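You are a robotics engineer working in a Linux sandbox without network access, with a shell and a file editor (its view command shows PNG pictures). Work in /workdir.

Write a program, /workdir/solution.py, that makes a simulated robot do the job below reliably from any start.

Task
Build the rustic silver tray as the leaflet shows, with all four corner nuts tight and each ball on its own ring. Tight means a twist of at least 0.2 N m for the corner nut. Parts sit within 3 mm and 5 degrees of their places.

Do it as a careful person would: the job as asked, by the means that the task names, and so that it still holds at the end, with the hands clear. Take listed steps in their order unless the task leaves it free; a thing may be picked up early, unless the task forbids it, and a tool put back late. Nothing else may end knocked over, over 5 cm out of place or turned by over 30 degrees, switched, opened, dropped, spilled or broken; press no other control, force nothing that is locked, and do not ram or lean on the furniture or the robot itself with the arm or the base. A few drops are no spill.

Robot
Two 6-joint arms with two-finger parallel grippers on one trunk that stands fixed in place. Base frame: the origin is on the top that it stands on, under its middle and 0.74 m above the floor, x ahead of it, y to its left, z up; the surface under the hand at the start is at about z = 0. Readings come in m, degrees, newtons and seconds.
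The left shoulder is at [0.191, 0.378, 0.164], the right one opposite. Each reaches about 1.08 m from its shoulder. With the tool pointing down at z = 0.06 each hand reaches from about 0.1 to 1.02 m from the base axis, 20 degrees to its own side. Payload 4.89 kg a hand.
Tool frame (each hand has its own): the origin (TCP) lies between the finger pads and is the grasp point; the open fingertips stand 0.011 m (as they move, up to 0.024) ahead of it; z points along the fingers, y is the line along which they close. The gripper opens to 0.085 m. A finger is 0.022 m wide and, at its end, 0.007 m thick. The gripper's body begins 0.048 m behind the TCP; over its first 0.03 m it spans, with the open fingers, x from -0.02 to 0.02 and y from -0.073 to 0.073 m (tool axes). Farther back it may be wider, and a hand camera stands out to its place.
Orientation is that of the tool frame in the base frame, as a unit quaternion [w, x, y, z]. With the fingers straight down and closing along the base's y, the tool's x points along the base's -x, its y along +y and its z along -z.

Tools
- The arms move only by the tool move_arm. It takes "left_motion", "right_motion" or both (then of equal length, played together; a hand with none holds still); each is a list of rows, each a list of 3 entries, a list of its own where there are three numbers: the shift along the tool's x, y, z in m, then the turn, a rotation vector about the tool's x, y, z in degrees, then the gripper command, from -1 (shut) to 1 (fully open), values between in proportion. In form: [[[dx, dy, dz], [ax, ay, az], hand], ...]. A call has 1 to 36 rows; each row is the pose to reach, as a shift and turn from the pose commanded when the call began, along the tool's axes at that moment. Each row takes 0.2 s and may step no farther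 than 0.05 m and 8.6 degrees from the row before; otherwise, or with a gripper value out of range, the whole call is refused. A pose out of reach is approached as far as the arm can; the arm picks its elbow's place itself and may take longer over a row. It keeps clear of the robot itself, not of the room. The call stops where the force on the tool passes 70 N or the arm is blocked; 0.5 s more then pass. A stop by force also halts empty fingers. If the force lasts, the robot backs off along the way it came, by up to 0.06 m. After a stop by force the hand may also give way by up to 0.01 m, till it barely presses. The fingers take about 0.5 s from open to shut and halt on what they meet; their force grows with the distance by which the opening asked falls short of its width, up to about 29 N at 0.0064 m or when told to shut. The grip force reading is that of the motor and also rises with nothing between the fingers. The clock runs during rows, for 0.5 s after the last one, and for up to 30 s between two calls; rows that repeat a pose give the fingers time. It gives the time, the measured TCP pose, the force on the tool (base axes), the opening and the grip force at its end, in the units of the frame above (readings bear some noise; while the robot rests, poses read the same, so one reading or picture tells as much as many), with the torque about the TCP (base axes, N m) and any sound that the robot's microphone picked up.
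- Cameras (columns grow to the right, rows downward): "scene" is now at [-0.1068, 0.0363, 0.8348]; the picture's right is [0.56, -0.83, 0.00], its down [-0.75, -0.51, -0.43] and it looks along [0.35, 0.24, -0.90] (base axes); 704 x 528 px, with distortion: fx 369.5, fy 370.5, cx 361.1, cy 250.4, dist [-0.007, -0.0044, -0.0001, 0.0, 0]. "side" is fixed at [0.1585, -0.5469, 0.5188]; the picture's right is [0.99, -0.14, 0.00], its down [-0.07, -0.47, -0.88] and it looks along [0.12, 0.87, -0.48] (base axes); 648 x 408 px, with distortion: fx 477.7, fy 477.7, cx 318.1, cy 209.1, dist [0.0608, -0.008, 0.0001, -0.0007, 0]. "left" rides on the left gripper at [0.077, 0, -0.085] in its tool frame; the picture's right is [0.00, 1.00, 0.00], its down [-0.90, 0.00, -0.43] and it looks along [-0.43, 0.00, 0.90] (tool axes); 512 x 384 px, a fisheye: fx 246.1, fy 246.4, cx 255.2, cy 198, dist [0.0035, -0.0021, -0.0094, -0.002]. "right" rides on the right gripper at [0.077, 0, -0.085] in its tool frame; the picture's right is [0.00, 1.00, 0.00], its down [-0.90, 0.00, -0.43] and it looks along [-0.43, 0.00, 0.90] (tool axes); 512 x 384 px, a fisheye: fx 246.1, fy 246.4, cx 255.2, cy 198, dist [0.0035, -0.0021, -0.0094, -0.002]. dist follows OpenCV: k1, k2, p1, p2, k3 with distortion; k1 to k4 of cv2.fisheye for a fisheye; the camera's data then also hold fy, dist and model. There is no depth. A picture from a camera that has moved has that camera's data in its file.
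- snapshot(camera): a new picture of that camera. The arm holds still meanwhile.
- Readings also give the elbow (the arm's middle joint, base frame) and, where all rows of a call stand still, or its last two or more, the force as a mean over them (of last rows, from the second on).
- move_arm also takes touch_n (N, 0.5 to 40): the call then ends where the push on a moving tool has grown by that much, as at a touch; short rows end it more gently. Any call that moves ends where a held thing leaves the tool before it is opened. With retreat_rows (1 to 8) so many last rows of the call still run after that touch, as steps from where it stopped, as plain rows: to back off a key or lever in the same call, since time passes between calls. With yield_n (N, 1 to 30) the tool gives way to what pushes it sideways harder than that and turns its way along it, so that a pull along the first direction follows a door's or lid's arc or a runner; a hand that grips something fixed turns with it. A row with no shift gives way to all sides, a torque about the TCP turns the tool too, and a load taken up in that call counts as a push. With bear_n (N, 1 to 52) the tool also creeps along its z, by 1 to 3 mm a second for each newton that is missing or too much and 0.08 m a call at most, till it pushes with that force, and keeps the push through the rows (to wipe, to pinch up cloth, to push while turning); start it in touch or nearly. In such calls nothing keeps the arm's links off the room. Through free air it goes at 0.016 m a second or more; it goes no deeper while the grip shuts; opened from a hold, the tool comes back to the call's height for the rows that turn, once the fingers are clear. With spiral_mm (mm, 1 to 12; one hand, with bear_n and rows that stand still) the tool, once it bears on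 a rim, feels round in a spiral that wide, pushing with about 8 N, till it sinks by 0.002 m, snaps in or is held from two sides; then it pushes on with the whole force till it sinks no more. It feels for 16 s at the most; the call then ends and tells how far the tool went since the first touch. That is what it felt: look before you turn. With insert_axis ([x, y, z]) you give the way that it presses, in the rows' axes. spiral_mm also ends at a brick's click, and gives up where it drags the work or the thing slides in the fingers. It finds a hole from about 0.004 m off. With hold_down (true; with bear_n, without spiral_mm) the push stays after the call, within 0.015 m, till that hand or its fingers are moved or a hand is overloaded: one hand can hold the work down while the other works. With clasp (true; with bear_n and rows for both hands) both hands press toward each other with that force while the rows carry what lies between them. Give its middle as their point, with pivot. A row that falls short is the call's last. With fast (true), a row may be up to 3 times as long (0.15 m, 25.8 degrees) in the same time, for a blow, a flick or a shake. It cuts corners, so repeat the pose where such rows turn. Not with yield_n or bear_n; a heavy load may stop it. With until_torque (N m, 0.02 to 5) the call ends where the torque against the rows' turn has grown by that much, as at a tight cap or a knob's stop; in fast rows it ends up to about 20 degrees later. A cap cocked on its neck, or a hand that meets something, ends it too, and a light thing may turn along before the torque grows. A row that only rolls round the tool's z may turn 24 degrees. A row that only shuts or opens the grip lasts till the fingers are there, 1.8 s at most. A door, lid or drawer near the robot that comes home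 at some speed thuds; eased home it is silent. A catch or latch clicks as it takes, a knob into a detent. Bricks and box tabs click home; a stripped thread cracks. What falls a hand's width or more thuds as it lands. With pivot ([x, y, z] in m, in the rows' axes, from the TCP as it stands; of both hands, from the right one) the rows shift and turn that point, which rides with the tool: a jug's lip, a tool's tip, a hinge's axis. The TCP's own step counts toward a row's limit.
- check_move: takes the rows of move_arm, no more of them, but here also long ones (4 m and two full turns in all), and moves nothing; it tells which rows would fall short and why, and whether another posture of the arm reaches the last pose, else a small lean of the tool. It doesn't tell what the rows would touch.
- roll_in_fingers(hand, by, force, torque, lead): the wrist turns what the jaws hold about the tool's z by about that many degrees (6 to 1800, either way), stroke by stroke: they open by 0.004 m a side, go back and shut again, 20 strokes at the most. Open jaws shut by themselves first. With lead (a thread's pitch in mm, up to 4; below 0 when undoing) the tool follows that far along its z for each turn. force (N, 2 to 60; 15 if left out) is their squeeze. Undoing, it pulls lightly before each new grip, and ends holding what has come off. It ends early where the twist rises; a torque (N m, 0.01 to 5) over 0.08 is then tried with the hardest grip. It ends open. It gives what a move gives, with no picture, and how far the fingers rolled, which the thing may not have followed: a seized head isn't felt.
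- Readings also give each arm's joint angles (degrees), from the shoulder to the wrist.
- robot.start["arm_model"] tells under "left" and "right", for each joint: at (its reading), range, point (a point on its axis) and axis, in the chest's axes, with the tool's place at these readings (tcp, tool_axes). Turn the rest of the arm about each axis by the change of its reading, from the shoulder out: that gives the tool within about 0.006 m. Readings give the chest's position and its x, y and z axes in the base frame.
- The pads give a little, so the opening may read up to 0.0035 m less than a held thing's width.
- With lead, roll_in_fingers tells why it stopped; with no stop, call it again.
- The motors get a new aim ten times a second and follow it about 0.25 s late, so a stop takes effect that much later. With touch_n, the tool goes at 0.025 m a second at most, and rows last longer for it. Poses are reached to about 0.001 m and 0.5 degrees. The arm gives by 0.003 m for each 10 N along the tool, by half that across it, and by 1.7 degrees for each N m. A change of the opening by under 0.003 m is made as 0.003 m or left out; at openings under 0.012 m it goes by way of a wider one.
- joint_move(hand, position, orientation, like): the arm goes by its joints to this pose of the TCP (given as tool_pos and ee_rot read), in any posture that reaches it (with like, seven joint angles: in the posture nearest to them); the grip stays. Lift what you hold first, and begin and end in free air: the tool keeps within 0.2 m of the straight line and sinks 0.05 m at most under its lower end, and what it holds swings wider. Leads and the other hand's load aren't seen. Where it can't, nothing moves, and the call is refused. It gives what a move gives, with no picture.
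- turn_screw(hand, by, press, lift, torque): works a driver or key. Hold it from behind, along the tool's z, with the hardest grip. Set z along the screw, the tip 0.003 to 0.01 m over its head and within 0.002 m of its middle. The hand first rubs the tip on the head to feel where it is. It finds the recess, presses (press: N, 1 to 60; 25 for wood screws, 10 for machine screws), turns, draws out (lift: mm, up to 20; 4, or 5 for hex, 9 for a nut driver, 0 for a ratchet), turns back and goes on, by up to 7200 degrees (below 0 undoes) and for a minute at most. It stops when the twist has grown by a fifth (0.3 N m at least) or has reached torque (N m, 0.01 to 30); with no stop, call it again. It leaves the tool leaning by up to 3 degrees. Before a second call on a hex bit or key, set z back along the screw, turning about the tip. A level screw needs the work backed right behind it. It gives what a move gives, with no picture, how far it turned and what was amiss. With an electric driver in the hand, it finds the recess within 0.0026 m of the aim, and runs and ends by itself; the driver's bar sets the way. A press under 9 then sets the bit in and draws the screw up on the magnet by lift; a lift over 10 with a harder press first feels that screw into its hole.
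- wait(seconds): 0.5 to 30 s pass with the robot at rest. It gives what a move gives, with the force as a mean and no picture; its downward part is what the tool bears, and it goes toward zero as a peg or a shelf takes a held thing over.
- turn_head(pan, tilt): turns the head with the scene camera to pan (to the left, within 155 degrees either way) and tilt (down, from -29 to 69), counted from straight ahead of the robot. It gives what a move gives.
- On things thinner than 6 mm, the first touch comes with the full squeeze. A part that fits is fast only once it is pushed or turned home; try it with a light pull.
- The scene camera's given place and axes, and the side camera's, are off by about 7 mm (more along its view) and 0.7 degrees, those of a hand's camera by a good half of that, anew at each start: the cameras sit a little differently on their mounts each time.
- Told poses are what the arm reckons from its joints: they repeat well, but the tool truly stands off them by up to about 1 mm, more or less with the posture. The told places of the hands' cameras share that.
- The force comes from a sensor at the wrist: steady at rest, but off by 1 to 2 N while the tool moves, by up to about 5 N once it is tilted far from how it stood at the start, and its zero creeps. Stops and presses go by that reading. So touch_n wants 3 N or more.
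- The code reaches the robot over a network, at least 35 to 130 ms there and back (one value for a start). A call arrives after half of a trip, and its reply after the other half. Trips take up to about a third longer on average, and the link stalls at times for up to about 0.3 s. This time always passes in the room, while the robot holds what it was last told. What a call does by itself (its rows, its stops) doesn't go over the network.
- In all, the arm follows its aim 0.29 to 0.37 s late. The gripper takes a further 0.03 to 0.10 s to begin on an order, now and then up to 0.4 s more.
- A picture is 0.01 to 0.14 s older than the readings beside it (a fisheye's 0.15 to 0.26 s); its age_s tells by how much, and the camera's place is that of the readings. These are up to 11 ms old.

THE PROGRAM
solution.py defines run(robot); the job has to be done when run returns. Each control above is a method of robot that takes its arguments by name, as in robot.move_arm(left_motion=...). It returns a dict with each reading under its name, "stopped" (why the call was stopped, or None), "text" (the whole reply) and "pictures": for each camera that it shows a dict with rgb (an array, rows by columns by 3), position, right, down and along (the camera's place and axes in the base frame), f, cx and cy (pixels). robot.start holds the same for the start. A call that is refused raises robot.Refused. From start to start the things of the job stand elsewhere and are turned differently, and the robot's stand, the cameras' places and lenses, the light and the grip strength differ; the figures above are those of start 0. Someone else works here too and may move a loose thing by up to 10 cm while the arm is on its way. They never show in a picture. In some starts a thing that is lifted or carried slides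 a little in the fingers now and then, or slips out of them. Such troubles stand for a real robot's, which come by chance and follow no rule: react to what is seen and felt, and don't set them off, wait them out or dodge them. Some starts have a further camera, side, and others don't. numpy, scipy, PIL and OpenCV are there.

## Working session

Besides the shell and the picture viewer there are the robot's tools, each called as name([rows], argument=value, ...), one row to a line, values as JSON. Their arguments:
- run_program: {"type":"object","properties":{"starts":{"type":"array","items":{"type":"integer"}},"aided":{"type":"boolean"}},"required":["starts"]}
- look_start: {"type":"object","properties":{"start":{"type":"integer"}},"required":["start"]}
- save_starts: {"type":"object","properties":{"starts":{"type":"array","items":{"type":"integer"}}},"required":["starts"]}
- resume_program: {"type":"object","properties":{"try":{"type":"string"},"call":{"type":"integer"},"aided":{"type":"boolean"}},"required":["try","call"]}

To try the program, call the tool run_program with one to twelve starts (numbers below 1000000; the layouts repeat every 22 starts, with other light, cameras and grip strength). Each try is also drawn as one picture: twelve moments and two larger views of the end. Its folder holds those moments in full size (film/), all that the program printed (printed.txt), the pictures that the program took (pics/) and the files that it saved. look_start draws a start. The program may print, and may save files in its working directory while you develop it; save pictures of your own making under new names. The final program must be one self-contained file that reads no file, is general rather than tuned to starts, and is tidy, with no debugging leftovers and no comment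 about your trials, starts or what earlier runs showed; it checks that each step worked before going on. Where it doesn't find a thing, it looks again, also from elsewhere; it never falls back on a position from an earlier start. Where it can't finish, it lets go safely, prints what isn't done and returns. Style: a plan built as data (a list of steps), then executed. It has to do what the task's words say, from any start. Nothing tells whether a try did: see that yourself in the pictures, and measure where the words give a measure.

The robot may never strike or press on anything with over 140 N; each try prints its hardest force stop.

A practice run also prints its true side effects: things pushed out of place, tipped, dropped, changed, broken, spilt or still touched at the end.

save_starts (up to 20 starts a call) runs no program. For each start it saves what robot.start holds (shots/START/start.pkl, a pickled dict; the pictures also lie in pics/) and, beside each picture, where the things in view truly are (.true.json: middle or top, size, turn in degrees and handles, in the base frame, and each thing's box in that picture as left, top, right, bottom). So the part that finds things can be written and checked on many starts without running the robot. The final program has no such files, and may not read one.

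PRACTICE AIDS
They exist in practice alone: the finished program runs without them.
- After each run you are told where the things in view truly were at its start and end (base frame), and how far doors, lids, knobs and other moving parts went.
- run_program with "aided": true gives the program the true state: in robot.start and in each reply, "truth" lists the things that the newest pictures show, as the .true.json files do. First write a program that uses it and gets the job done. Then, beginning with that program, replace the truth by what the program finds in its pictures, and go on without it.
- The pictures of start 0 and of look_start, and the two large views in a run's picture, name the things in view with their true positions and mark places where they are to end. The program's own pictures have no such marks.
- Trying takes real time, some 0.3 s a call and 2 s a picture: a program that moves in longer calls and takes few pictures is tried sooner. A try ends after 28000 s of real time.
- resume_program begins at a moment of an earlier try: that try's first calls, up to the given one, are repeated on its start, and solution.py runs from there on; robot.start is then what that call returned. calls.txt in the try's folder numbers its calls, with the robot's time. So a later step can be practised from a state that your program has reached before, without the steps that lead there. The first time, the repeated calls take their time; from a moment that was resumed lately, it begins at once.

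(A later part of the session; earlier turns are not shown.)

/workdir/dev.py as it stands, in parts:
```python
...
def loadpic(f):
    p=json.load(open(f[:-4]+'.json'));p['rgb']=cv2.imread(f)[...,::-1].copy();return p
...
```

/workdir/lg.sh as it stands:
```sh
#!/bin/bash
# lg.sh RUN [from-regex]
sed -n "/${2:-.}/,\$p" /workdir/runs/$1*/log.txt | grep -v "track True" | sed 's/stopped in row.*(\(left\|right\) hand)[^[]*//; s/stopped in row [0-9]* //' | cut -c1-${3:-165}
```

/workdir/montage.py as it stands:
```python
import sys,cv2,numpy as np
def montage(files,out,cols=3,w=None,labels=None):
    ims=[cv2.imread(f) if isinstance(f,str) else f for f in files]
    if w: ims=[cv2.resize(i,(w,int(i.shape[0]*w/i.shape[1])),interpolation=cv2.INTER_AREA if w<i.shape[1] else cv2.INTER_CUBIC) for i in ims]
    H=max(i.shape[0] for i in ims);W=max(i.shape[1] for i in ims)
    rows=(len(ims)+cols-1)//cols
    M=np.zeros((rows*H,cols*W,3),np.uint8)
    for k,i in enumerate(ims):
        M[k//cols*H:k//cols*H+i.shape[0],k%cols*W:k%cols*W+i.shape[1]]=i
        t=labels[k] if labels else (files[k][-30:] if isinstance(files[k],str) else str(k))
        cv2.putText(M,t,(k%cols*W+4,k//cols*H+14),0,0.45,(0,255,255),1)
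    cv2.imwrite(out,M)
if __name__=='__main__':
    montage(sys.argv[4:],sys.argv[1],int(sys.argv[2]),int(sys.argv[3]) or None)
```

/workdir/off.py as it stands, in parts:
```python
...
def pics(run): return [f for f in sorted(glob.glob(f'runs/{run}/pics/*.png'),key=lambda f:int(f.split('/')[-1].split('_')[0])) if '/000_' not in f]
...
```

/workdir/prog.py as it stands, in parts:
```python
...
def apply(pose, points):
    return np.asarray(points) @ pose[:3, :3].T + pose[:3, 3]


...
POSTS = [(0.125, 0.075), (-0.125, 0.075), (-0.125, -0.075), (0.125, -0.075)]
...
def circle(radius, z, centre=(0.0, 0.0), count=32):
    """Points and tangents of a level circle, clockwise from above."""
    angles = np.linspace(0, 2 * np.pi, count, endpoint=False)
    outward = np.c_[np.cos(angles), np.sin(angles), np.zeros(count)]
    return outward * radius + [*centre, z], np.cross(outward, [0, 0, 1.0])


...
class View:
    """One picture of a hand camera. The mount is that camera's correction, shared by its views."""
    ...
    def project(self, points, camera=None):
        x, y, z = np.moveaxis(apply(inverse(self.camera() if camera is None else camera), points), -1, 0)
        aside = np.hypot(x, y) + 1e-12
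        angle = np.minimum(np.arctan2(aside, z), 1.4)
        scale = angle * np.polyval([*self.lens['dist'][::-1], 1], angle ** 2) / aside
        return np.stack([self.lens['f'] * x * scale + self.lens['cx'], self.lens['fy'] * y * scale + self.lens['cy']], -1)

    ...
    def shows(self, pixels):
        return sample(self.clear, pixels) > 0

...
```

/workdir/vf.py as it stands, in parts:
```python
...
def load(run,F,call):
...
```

View /workdir/runs/023_start7/film.png

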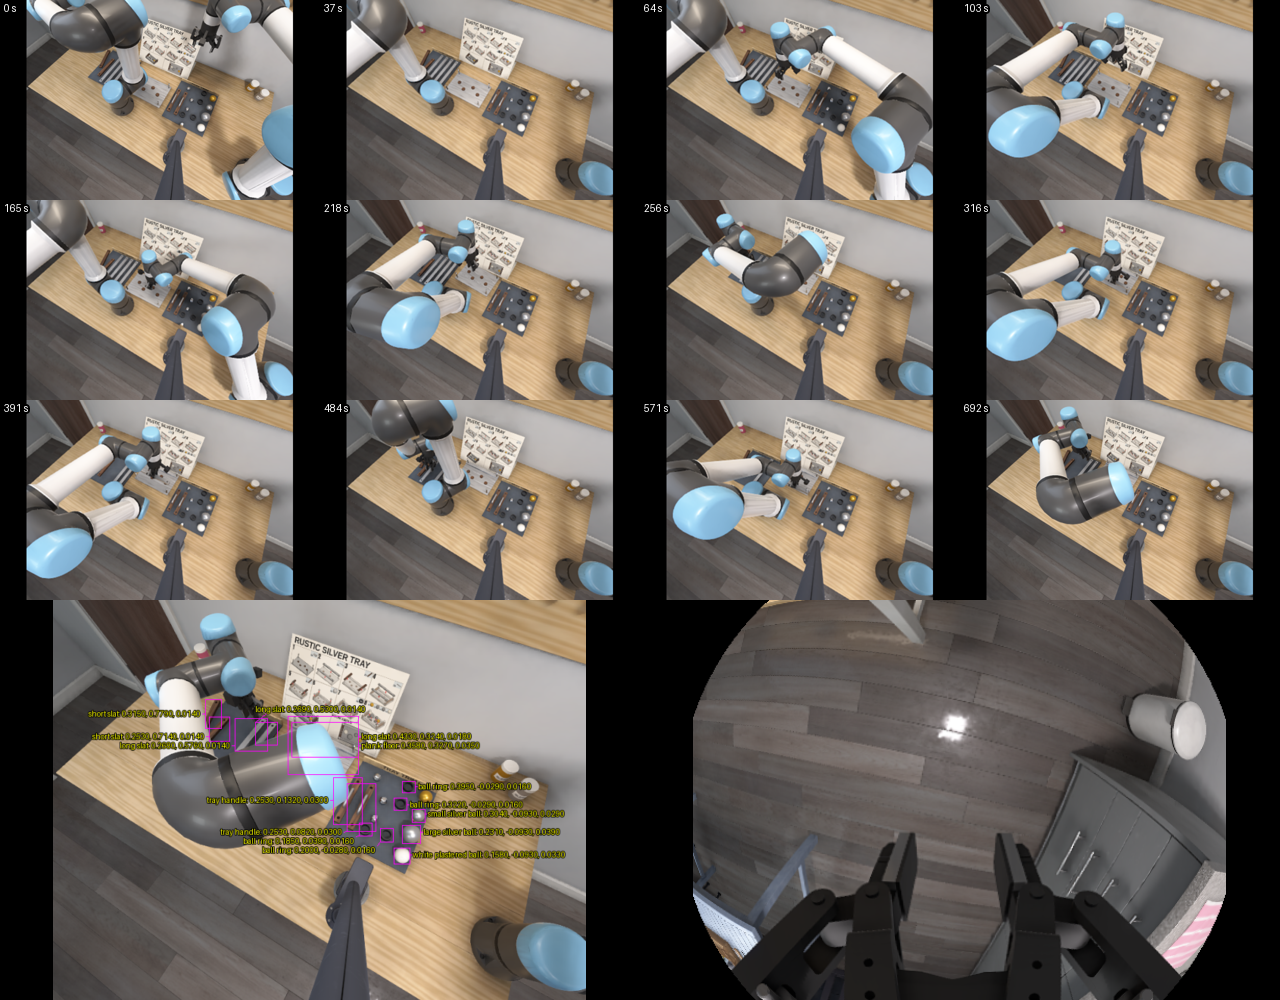

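```bash
cd /workdir && python3 vf.py 023_start7 "[110,116,122,233]" 2 800; ./lg.sh 023_start7 "^.201" 150 | head -32; grep -n "track" runs/023_start7/log.txt | sed -n 1,24p | cut -c1-90
```

```text
[201]   held [-39.68   0.61  27.58  -0.    -0.     0.  ] 0.42 gap 0.022
[201]   misfit 0.41 line_up 0.42 [-0.41 -0.68 64.85  0.    0.05 -0.04]
[201] ## layer 1: long slat 2: the long slat does not go over the posts
[204]   touch (228.5,667.6,37.7 y1.14 t1.9) dz 3.6
[207] choose long slat left cost 3.03 (268.0,669.9,9.9 y-178.86 t1.9) tool (248.4,668.9,40.1 y1.14 t24.3) -> (284.4,348.7,43.3 y-91.42 t24.3)
[213]   note [('long slat', '(269.6,530.7,9.2 y0.36 t0.0)', np.float64(0.94)), ('long slat', '(268.8,576.5,8.9 y0.48 t0.5)', np.float64(0.93)), ('long
[213]   examine False (268.0,669.9,9.9 y-178.86 t1.9) 0.90
[213] choose long slat left cost 3.03 (268.1,668.8,9.3 y1.47 t0.0) tool (248.3,668.3,39.4 y1.47 t24.0) -> (284.4,348.7,43.3 y-91.42 t24.3)
[217]   examine True (268.4,669.6,10.1 y1.45 t1.3) 0.94
[222]   held [-30.54   0.84  19.52   0.01 -24.    -0.04] 0.95 gap 0.022
[224]   held [-29.82   0.84  19.84   0.01 -24.    -0.04] 0.71 gap 0.022
[227]   held [-29.71   0.84  19.89   0.01 -24.    -0.04] 0.81 gap 0.022
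[227]   misfit 0.74 line_up 0.81 [ 0.1   0.72 65.56 -0.14  0.11 -0.17]
[229]   bear held z 54.4 grip 42.1 F[-0.6  1.6  0.7] M[-0.25 -0.08 -0.01] gap 0.022
[230]   touch (284.1,348.1,44.3 y-91.68 t24.2) dz 4.0
[230]   slip_on True held z 14.0 grip 41.8 F[-0.3  1.4  1.9] M[-0.37 -0.03  0.  ] gap 0.022
[233]   misfit 3.35 confirm 0.38 [-0.12  3.28  0.   -0.   -0.    0.03]
[233] ## layer 1: long slat 2: the long slat does not sit at its place
[235] choose long slat left cost 4.57 (269.6,530.7,9.2 y0.36 t0.0) tool (309.6,530.9,36.9 y-179.64 t0.0) -> (282.9,289.4,40.4 y88.40 t0.4)
[240]   examine True (268.9,530.6,8.2 y0.32 t0.8) 0.93
[245]   held [-41.37  -0.21  27.32   0.     0.    -0.28] 0.93 gap 0.022
[247]   held [-42.4   -0.21  27.32  -0.     0.    -0.28] 0.63 gap 0.022
[252]   held [-42.06  -0.21  27.32  -0.     0.    -0.28] 0.67 gap 0.022
[252]   misfit 0.65 line_up 0.67 [ 0.24 -0.16 64.57 -0.07 -0.19  0.06]
[254]   bear held z 49.8 grip 42.0 F[0.4 0.6 0.3] M[-0.14  0.06  0.04] gap 0.022
[255]   touch (282.4,287.2,51.6 y88.22 t0.3) dz 14.5
[256]   bear held z 24.3 grip 42.5 F[-1.5 -0.4  5.8] M[0.22 0.06 0.16] gap 0.022
[257]   touch (281.9,287.4,51.4 y88.22 t0.3) dz 14.3
[258]   bear held z 24.2 grip 41.4 F[0.5 0.7 1.5] M[-0.22  0.1   0.  ] gap 0.022
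[259]   touch (281.9,287.3,51.3 y88.22 t0.3) dz 14.2
[259]   slip_on False held z 24.2 grip 41.8 F[0.3 0.7 2. ] M[-0.26  0.1  -0.02] gap 0.022
[262]   held [-42.1   -0.21  27.32  -0.     0.    -0.28] 0.68 gap 0.022
17:[40]   track True 1 (246.7,332.9,-0.1 y-90.81 t0.0) 0.92
19:[48]   track True 1 (337.7,313.5,-0.2 y-90.27 t0.3) 0.93
21:[52]   track True 1 (338.4,313.9,0.6 y-89.60 t0.3) 0.91
23:[60]   track True 1 (355.0,322.0,0.1 y-94.13 t0.3) 0.89
25:[62]   track True 1 (355.0,322.1,0.4 y-94.07 t0.3) 0.86
27:[70]   track True 1 (355.5,323.2,0.2 y-93.17 t0.3) 0.93
29:[72]   track True 1 (355.4,323.6,0.5 y-93.06 t0.3) 0.90
31:[80]   track True 1 (358.1,327.2,0.1 y-91.61 t0.4) 0.93
38:[91]   track True 1 (358.3,326.9,-0.2 y-91.80 t0.4) 0.92
40:[93]   track True 2 (358.2,327.0,0.1 y-91.85 t0.4) 0.91
43:[95]   track True 2 (358.1,327.0,0.0 y-91.84 t0.4) 0.91
48:[101]   track True 1 (358.4,326.4,-0.3 y-91.67 t0.4) 0.92
56:[112]   track True 1 (359.1,327.5,-0.1 y-91.48 t0.4) 0.93
58:[116]   track True 2 (359.0,327.6,0.2 y-91.53 t0.4) 0.93
63:[120]   track True 1 (358.9,327.3,0.3 y-91.48 t0.4) 0.93
65:[122]   track True 2 (358.9,327.6,0.3 y-91.48 t0.4) 0.93
70:[126]   track True 1 (359.1,327.3,0.4 y-91.51 t0.4) 0.93
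72:[129]   track True 2 (358.9,327.4,0.4 y-91.58 t0.4) 0.93
77:[133]   track True 1 (358.9,327.4,0.5 y-91.44 t0.4) 0.93
79:[138]   track True 2 (358.8,327.5,0.5 y-91.49 t0.4) 0.93
84:[142]   track True 1 (358.9,327.2,0.5 y-91.43 t0.4) 0.93
86:[144]   track True 2 (358.8,327.5,0.5 y-91.47 t0.4) 0.94
94:[162]   track True 1 (358.8,327.6,0.6 y-91.42 t0.4) 0.93
96:[167]   track True 2 (358.7,327.5,0.7 y-91.42 t0.4) 0.94
```

View /workdir/v/m1.png

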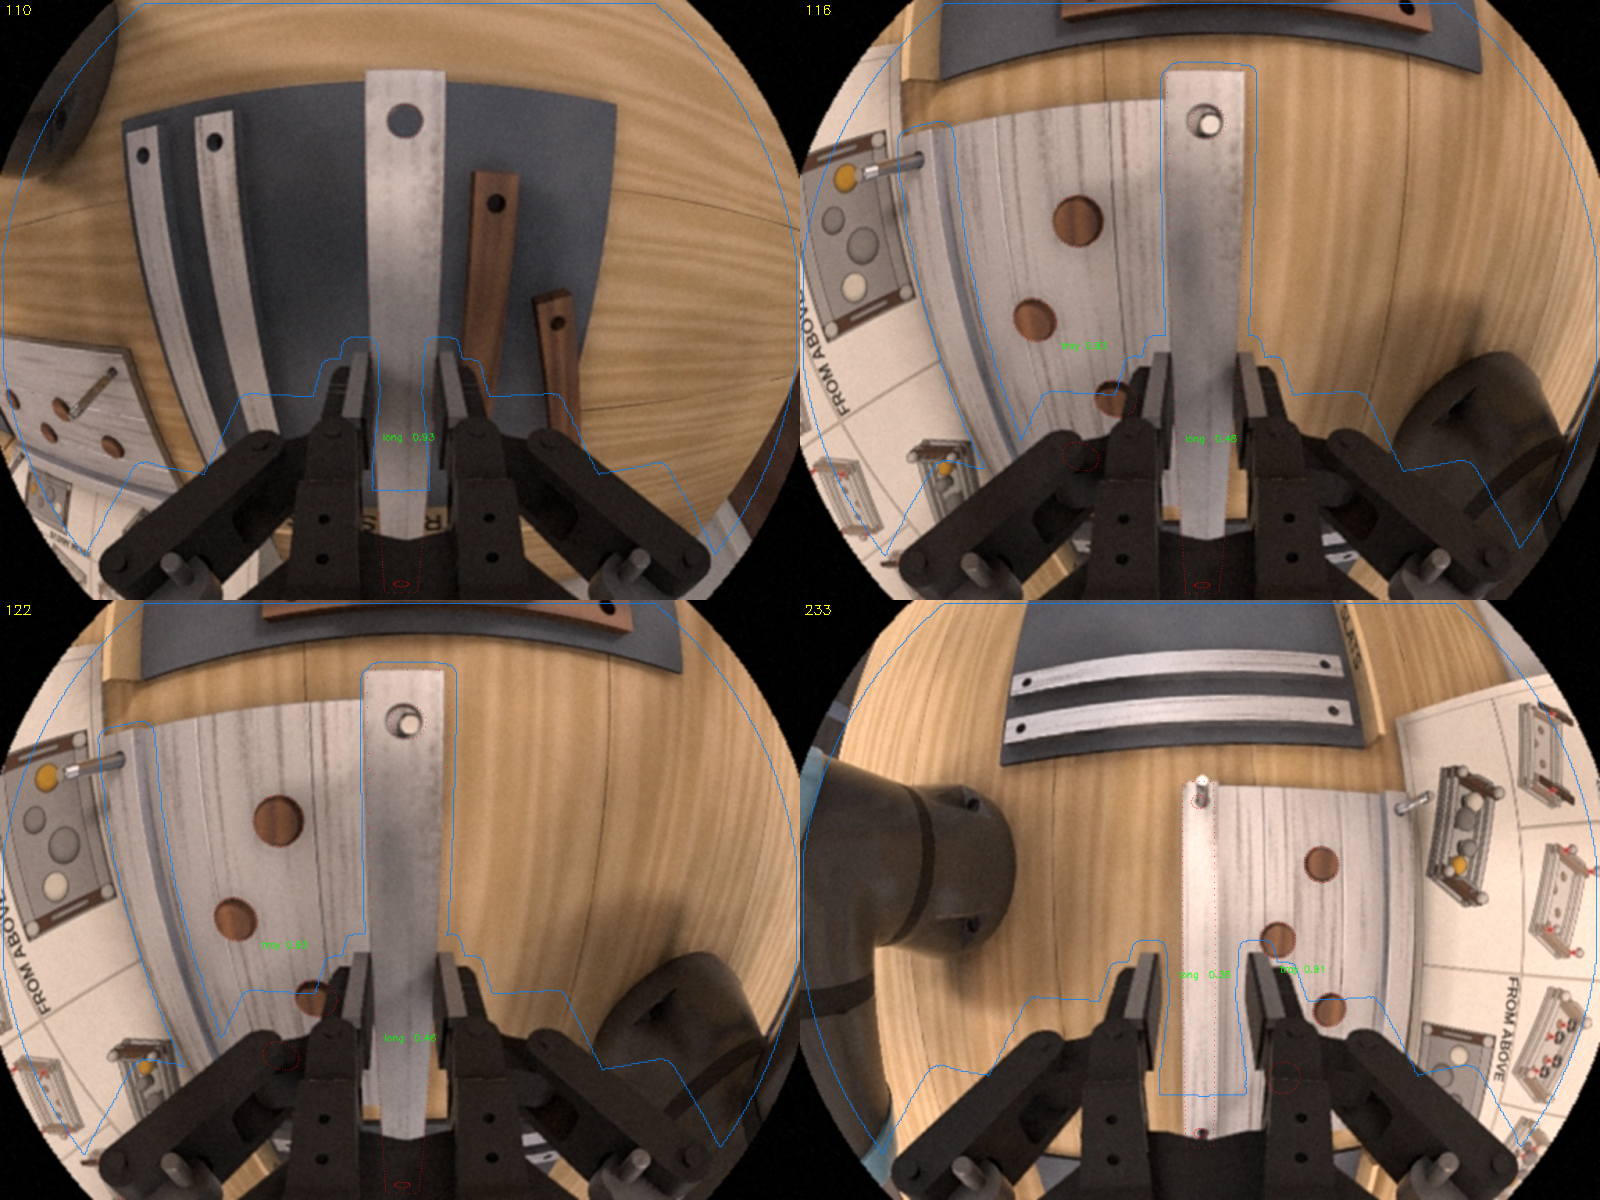

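```bash
cd /workdir && ./lg.sh 023_start3 . 150 | grep -v "held \[\|bear held\|examine True\|done:" | cut -c1-170 | head -120
```

```text
[0] == step 0 find the parts clock 0.0 real 0
[27] calib left [ 1.07  2.54 -7.53 -0.42  0.21  0.07] (308.3,-229.8,0.0 y20.95 t0.0) 0.93
[36] calib right [ 1.26  2.34 -1.93  0.36 -0.07 -0.04] (308.4,-230.4,0.0 y20.20 t0.0) 0.93
[36] survey back 0.520 (308.4,-230.4,0.0 y20.20 t0.0) 
   long slat: (367.4,26.3,7.6 y0.25 t0.1)0.96 (367.3,72.5,8.0 y0.16 t0.1)0.95 (368.5,-20.6,8.7 y-0.75 t0.1)0.95 (367.1,118.6,7.4 y0.08 t0.4)0.95
   short slat: (352.8,164.0,7.5 y0.34 t0.1)0.95 (347.3,248.1,6.9 y-18.11 t0.2)0.88
   handle: (353.3,-469.5,8.5 y-1.00 t0.0)0.76 (354.5,-419.0,7.9 y-0.91 t0.5)0.70
   cap nut: (294.3,-529.3,7.8 y-0.00 t0.0)0.61 (450.0,-513.8,7.5 y-0.00 t0.0)0.61 (242.6,-522.0,7.1 y-0.00 t0.0)0.56 (500.4,-521.8,7.4 y-0.00 t0.0)0.5
   ring: (423.5,-581.4,7.2 y-0.00 t0.0)0.87 (350.5,-580.5,7.2 y-0.00 t0.0)0.80 (277.2,-579.6,7.1 y-0.00 t0.0)0.80 (496.5,-582.3,7.5 y-0.00 t0.0)0.73
   white ball: (258.4,-643.2,8.3 y-0.00 t0.0)0.98
   large silver ball: (332.2,-644.0,8.1 y-0.00 t0.0)0.96
   small silver ball: (404.5,-645.7,7.3 y-0.00 t0.0)0.84
   gold ball: (479.7,-645.6,6.2 y-0.00 t0.0)0.95
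[36] == step 1 lay the floor within reach clock 114.3 real 74
[36] path 10 (308.4,-230.4,0.0 y20.20 t0.0) (368.4,-210.4,0.0 y-38.30 t0.0) strain 105.92 -> 0.00
[40]   touch (291.1,-259.5,35.0 y95.27 t0.1) dz 3.0
[46] path 1 (367.2,-205.3,-0.0 y-30.27 t0.3) (367.2,-205.3,-0.0 y-30.27 t0.3) strain 0.57 -> 0.57
[46] == step 2 layer 1: long slat 1 clock 151.4 real 86
[46] choose long slat right cost 1.51 (367.3,72.5,8.0 y0.16 t0.1) tool (337.4,72.4,35.7 y0.16 t0.1) -> (431.1,-155.6,39.4 y149.73 t0.3)
[61]   misfit 0.49 line_up 0.56 [ 0.2  -0.23 65.03  0.09  0.12 -0.1 ]
[64]   slip_on True held z 11.3 grip 30.9 F[-0.6  1.   3.7] M[-0.15 -0.33 -0.05] gap 0.0221
[67]   misfit 2.18 confirm 0.64 [ 0.66  0.43  0.    0.   -0.   -0.76]
[67] == step 3 layer 1: long slat 2 clock 190.9 real 106
[67] choose long slat right cost 1.23 (368.5,-20.6,8.7 y-0.75 t0.1) tool (338.5,-20.2,36.4 y-0.75 t0.1) -> (353.2,-284.4,39.6 y149.25 t0.3)
[84]   misfit 1.06 line_up 0.50 [-0.5   0.39 65.18  0.14  0.37 -0.2 ]
[87]   misfit 0.33 line_up 0.51 [-0.31 -0.3  65.25  0.01 -0.02 -0.1 ]
[90]   touch (355.0,-285.0,41.0 y149.40 t0.3) dz 3.1
[90]   slip_on True held z 13.1 grip 30.5 F[-1.   0.   1.3] M[-0.07 -0.22  0.03] gap 0.0221
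[93]   misfit 1.73 confirm 0.63 [-0.45 -0.2   0.   -0.    0.   -0.67]
[93] == step 4 layer 2: short slat 1 clock 239.8 real 131
[93] choose short slat right cost 1.17 (347.3,248.1,6.9 y-18.11 t0.2) tool (347.2,248.2,34.6 y-18.11 t0.2) -> (474.9,-268.5,51.7 y-120.72 t0.3)
[106]   misfit 0.23 line_up 0.63 [-0.31  0.3  52.63  0.   -0.04  0.06]
[107]   touch (474.0,-267.1,99.3 y-120.51 t0.3) dz 7.8
[107]   slip_on False held z 70.8 grip 31.1 F[-0.4 -0.2 -0.7] M[-0.01 -0.09 -0.02] gap 0.0224
[112]   misfit 1.04 line_up 0.49 [ 0.54  0.46 52.91 -0.04  0.12 -0.37]
[114]   misfit 0.42 line_up 0.52 [-0.59  0.17 53.27 -0.14  0.17  0.03]
[117]   slip_on True held z 25.3 grip 31.1 F[-2.2  2.4  5.7] M[-0.16 -0.07  0.03] gap 0.0224
[120]   misfit 0.29 confirm 0.57 [-0.11  0.13  0.   -0.   -0.   -0.11]
[120] == step 5 layer 2: short slat 2 clock 284.4 real 157
[120] choose short slat right cost 1.16 (352.8,164.0,7.5 y0.34 t0.1) tool (352.7,164.0,35.3 y0.34 t0.1) -> (258.3,-138.8,52.8 y-120.94 t0.3)
[133]   misfit 0.76 line_up 0.79 [-0.82 -0.18 52.56  0.   -0.04  0.01]
[136]   touch (258.2,-140.0,51.9 y-120.67 t0.3) dz 1.9
[136]   slip_on True held z 23.9 grip 30.7 F[-1.2 -0.1  2.1] M[-0.12 -0.06  0.01] gap 0.0221
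[139]   misfit 0.70 confirm 0.57 [ 0.27 -0.42  0.   -0.    0.   -0.17]
[139] == step 6 layer 3: long slat 1 clock 318.7 real 173
[139] choose long slat right cost 1.43 (367.4,26.3,7.6 y0.25 t0.1) tool (337.4,26.2,35.3 y0.25 t0.1) -> (377.2,-125.4,64.3 y-30.90 t0.3)
[153]   misfit 0.53 line_up 0.70 [ 0.12  0.54 41.67 -0.07  0.24 -0.06]
[156]   slip_on True held z 35.3 grip 30.6 F[0.5 0.2 3.1] M[-0.03  0.   -0.04] gap 0.0221
[159]   misfit 1.65 confirm 0.72 [-0.31  0.77 -0.   -0.    0.   -0.39]
[159] == step 7 layer 3: long slat 2 clock 353.1 real 192
[159] choose long slat right cost 1.15 (367.1,118.6,7.4 y0.08 t0.4) tool (336.9,118.5,34.9 y0.08 t0.4) -> (351.2,-284.7,64.2 y148.98 t0.3)
[172]   misfit 0.49 line_up 0.70 [-0.39 -0.45 41.04 -0.02  0.09  0.05]
[175]   touch (354.9,-284.9,63.3 y149.15 t0.6) dz 1.3
[175]   slip_on True held z 35.4 grip 31.1 F[-0.6  0.2  0. ] M[-0.07 -0.09  0.02] gap 0.0221
[178]   misfit 1.15 confirm 0.76 [ 0.21  0.24  0.    0.   -0.   -0.41]
[178] == step 8 layer 4: handle 1 clock 386.8 real 214
[178] choose handle right cost 4.01 (353.3,-469.5,8.5 y-1.00 t0.0) tool (353.3,-469.5,36.2 y-1.00 t0.0) -> (473.6,-268.8,75.8 y-120.96 t0.3)
[191]   misfit 0.92 line_up 0.63 [-0.39  0.51 28.69  0.06  0.06 -0.35]
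[193]   misfit 0.36 line_up 0.62 [-0.11  0.24 29.32  0.06  0.06  0.17]
[196]   slip_on True held z 47.7 grip 31.3 F[-2.9  0.3  7.8] M[-0.07 -0.14  0.01] gap 0.0221
[199]   misfit 0.67 confirm 0.46 [ 0.59  0.16  0.   -0.   -0.   -0.12]
[199] == step 9 layer 4: handle 2 clock 423.2 real 235
[199] choose handle right cost 1.08 (354.5,-419.0,7.9 y-0.91 t0.5) tool (354.2,-419.0,35.6 y-0.91 t0.5) -> (258.3,-138.4,77.0 y-120.92 t0.3)
[212]   misfit 0.36 line_up 0.69 [-0.08  0.23 28.81 -0.25 -0.03 -0.19]
[215]   touch (257.5,-138.8,74.6 y-120.67 t0.3) dz 0.9
[215]   slip_on True held z 46.9 grip 30.6 F[-0.5  0.3  1.1] M[-0.06 -0.06  0.02] gap 0.0221
[218]   misfit 1.30 confirm 0.46 [ 0.92  0.64  0.   -0.   -0.   -0.22]
[218] == step 10 cap nut 1 clock 456.3 real 253
[218] choose cap nut right cost 3.72 (450.0,-513.8,7.5 y-0.00 t0.0) tool (450.0,-513.8,35.0 y-0.00 t0.0) -> (510.2,-204.3,87.6 y58.88 t0.3)
[232]   misfit 0.52 line_up 0.56 [-0.23  0.38 16.97 -0.    0.04  0.33]
[233]   touch (510.6,-203.4,93.9 y59.08 t0.3) dz 10.2
[233]   pressed 7.2 [-0.4  0.6  0.5] 
[273]   torque stop 0.14 [0.05, 0.05, 0.01] [-0.09, -0.08, -0.06]
[275]   torque stop 0.22 [0.04, 0.0, 0.0] [-0.07, 0.12, -0.1]
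[276]   screwed held z 59.6 grip 30.7 F[-1.1  0.5  0.3] M[-0.07 -0.23  0.16] gap 0.0269
[279]   misfit 0.45 confirm 0.58 [-0.04 -0.45  0.    0.    0.    0.  ]
[279] == step 11 cap nut 2 clock 584.3 real 379
[279] choose cap nut right cost 3.61 (294.3,-529.3,7.8 y-0.00 t0.0) tool (294.3,-529.3,35.2 y30.00 t0.0) -> (296.7,-71.5,87.7 y58.59 t0.3)
[292]   misfit 0.49 line_up 0.44 [ 0.36  0.33 16.71 -0.    0.04 -0.03]
[293]   touch (295.3,-74.7,94.8 y58.57 t0.3) dz 9.3
[293]   pressed 6.3 [-0.5 -0.1  0.7] 
[333]   torque stop 0.14 [0.05, 0.02, 0.0] [-0.03, -0.12, -0.11]
[335]   torque stop 0.22 [0.06, 0.01, 0.0] [0.05, -0.15, -0.18]
[336]   screwed held z 60.4 grip 30.7 F[0.3 0.9 0.1] M[-0.11 -0.06  0.11] gap 0.0269
[339]   misfit 1.12 confirm 0.62 [ 1.11  0.15  0.    0.   -0.    0.  ]
[339] == step 12 cap nut 3 clock 708.8 real 472
[339] choose cap nut right cost 4.06 (500.4,-521.8,7.4 y-0.00 t0.0) tool (500.4,-521.8,34.9 y-0.00 t0.0) -> (217.0,-202.0,89.1 y58.37 t0.3)
[352]   misfit 1.03 line_up 0.52 [-0.64  0.7  16.69 -0.2   0.15  0.06]
[354]   misfit 0.16 line_up 0.57 [ 0.19 -0.13 16.39  0.31  0.13 -0.36]
[355]   touch (217.8,-204.4,95.8 y58.15 t0.1) dz 9.0
[355]   pressed 6.0 [0.4 0.2 0.6] 
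[571]   torque stop 0.14 [0.0, -0.06, -0.02] [-0.15, -0.02, -0.14]
[577] ## cap nut 3: the cap nut does not get tight
[580]   SOUND ['heard: thud']
[580]   STOP 
```

```bash
cd /workdir && sed -n '353,362p;568,581p' runs/023_start3/calls.txt | cut -c1-220; ls runs/023_start3/film; ./lg.sh 023_start3 "step 12" | head -30
```

```text
353 731.5 s move_arm
354 731.5 s snapshot
355 733.2 s move_arm
356 734.8 s move_arm
357 735.6 s move_arm
358 738.0 s move_arm
359 738.8 s move_arm
360 740.8 s move_arm
361 741.6 s move_arm
362 743.7 s move_arm
568 1056.8 s move_arm
569 1057.7 s move_arm
570 1060.0 s move_arm
571 1061.0 s move_arm
572 1063.2 s move_arm
573 1064.2 s move_arm
574 1066.3 s move_arm
575 1067.4 s move_arm
576 1069.6 s move_arm
577 1070.6 s move_arm
578 1072.1 s move_arm
579 1073.7 s move_arm
580 1075.4 s move_arm
00_0s.png
01_39s.png
02_66s.png
03_137s.png
04_197s.png
05_246s.png
06_348s.png
07_443s.png
08_610s.png
09_837s.png
10_930s.png
11_1075s.png
[339] == step 12 cap nut 3 clock 708.8 real 472
[339] choose cap nut right cost 4.06 (500.4,-521.8,7.4 y-0.00 t0.0) tool (500.4,-521.8,34.9 y-0.00 t0.0) -> (217.0,-202.0,89.1 y58.37 t0.3)
[343]   examine True (501.4,-518.1,8.8 y-0.00 t0.0) 0.62
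[348]   held [-0.35  0.3  27.37  0.   -0.    0.  ] 0.69 gap 0.0269
[350]   held [-0.23  0.3  27.37 -0.   -0.   -0.  ] 0.42 gap 0.0269
[352]   held [-0.81  0.3  27.37 -0.   -0.    0.  ] 0.52 gap 0.0269
[352]   misfit 1.03 line_up 0.52 [-0.64  0.7  16.69 -0.2   0.15  0.06]
[354]   held [-0.5   0.3  27.37 -0.   -0.   -0.  ] 0.57 gap 0.0269
[354]   misfit 0.16 line_up 0.57 [ 0.19 -0.13 16.39  0.31  0.13 -0.36]
[355]   touch (217.8,-204.4,95.8 y58.15 t0.1) dz 9.0
[355]   pressed 6.0 [0.4 0.2 0.6] 
[571]   torque stop 0.14 [0.0, -0.06, -0.02] [-0.15, -0.02, -0.14]
[577] ## cap nut 3: the cap nut does not get tight
[580]   SOUND ['heard: thud']
[580]   STOP 
```

View /workdir/runs/023_start3/film.png

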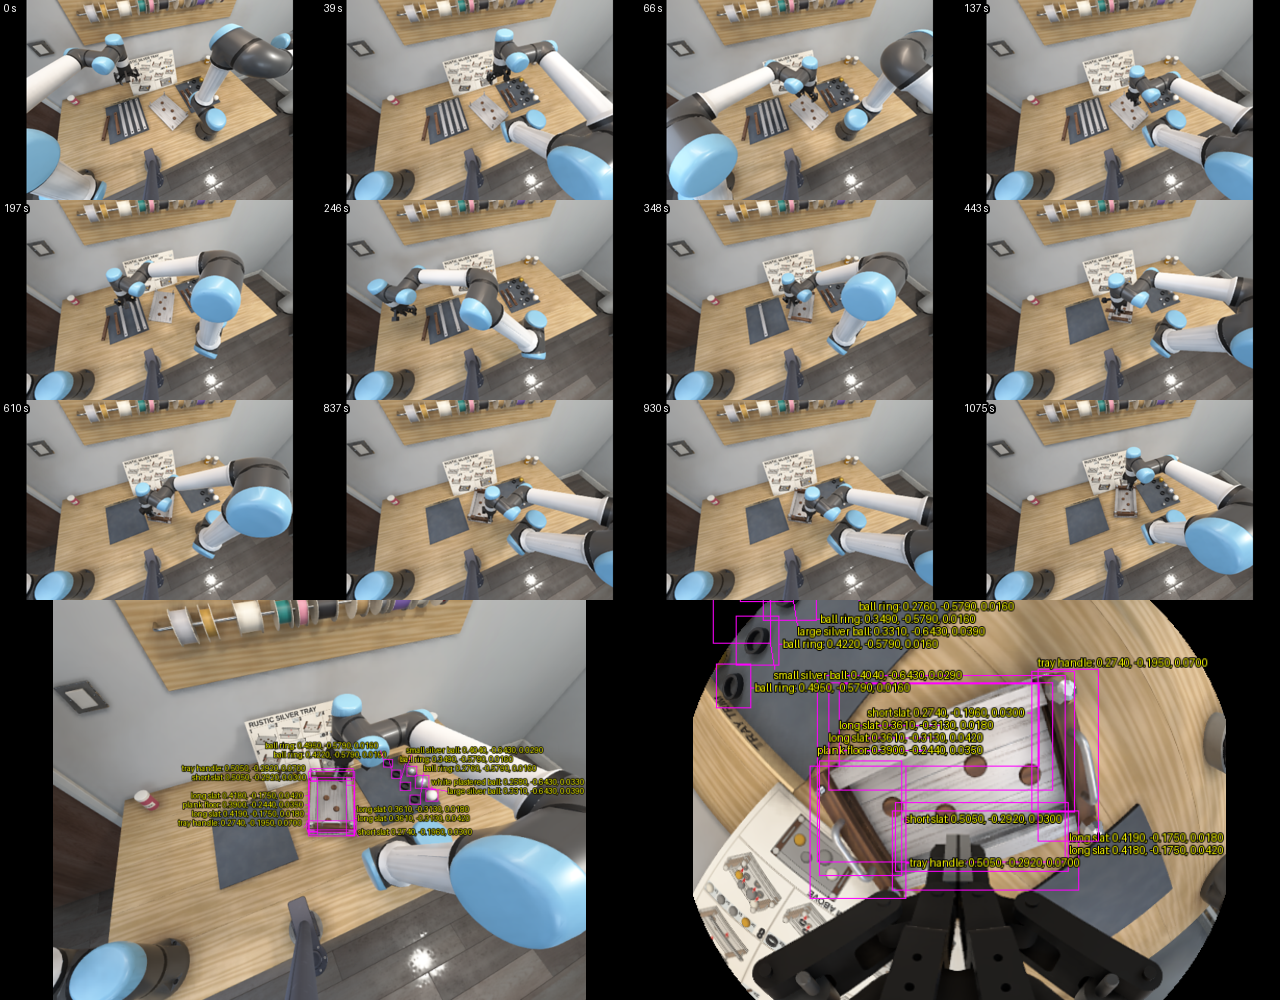

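```bash
cd /workdir && cat > t11.py <<'E'
import sys,pickle
from off import *
import devrun
def picfile(run,call):
    sn=[int(l.split()[0]) for l in open(run+'/calls.txt') if 'snapshot' in l];fs=pics(run[5:])
    return dict(zip(sn[::-1],fs[::-1]))[call]
ims=[];lab=[]
for run,calls in (('runs/023_start7',[91,95,112,116]),('runs/023_start3',[106,114,133,172,193,229,232,350])):
    F=pickle.load(open(run+'/fits.pkl','rb'))
    for c in calls:
        fs=[f for f in F if f[0]==c and f[4] in('floor','tray')]
        if not fs: continue
        f=fs[-1];v=View(loadpic(picfile(run,c)),f[2],.022,f[1])
        for p in POSTS:
            u=v.project(apply(f[5],[*p,.071]))
            if not v.shows(u[None])[0]: continue
            x,y=np.round(u).astype(int);k=5;R=22
            im=cv2.copyMakeBorder(v.lens['rgb'][...,::-1],R,R,R,R,0)[y:y+2*R,x:x+2*R];im=cv2.resize(im,None,fx=k,fy=k,interpolation=cv2.INTER_CUBIC)
            for q in v.project(apply(f[5],circle(.003,.071,p,16)[0])): cv2.circle(im,tuple(np.round((q-[x-R,y-R]+.5)*k-.5).astype(int)),1,(0,0,255),-1)
            ims.append(im);lab.append(f'{run[-1]}:{c}')
montage(ims,'v/m1.png',7,220,lab)
E
python3 t11.py
```

```text
(no output)
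```

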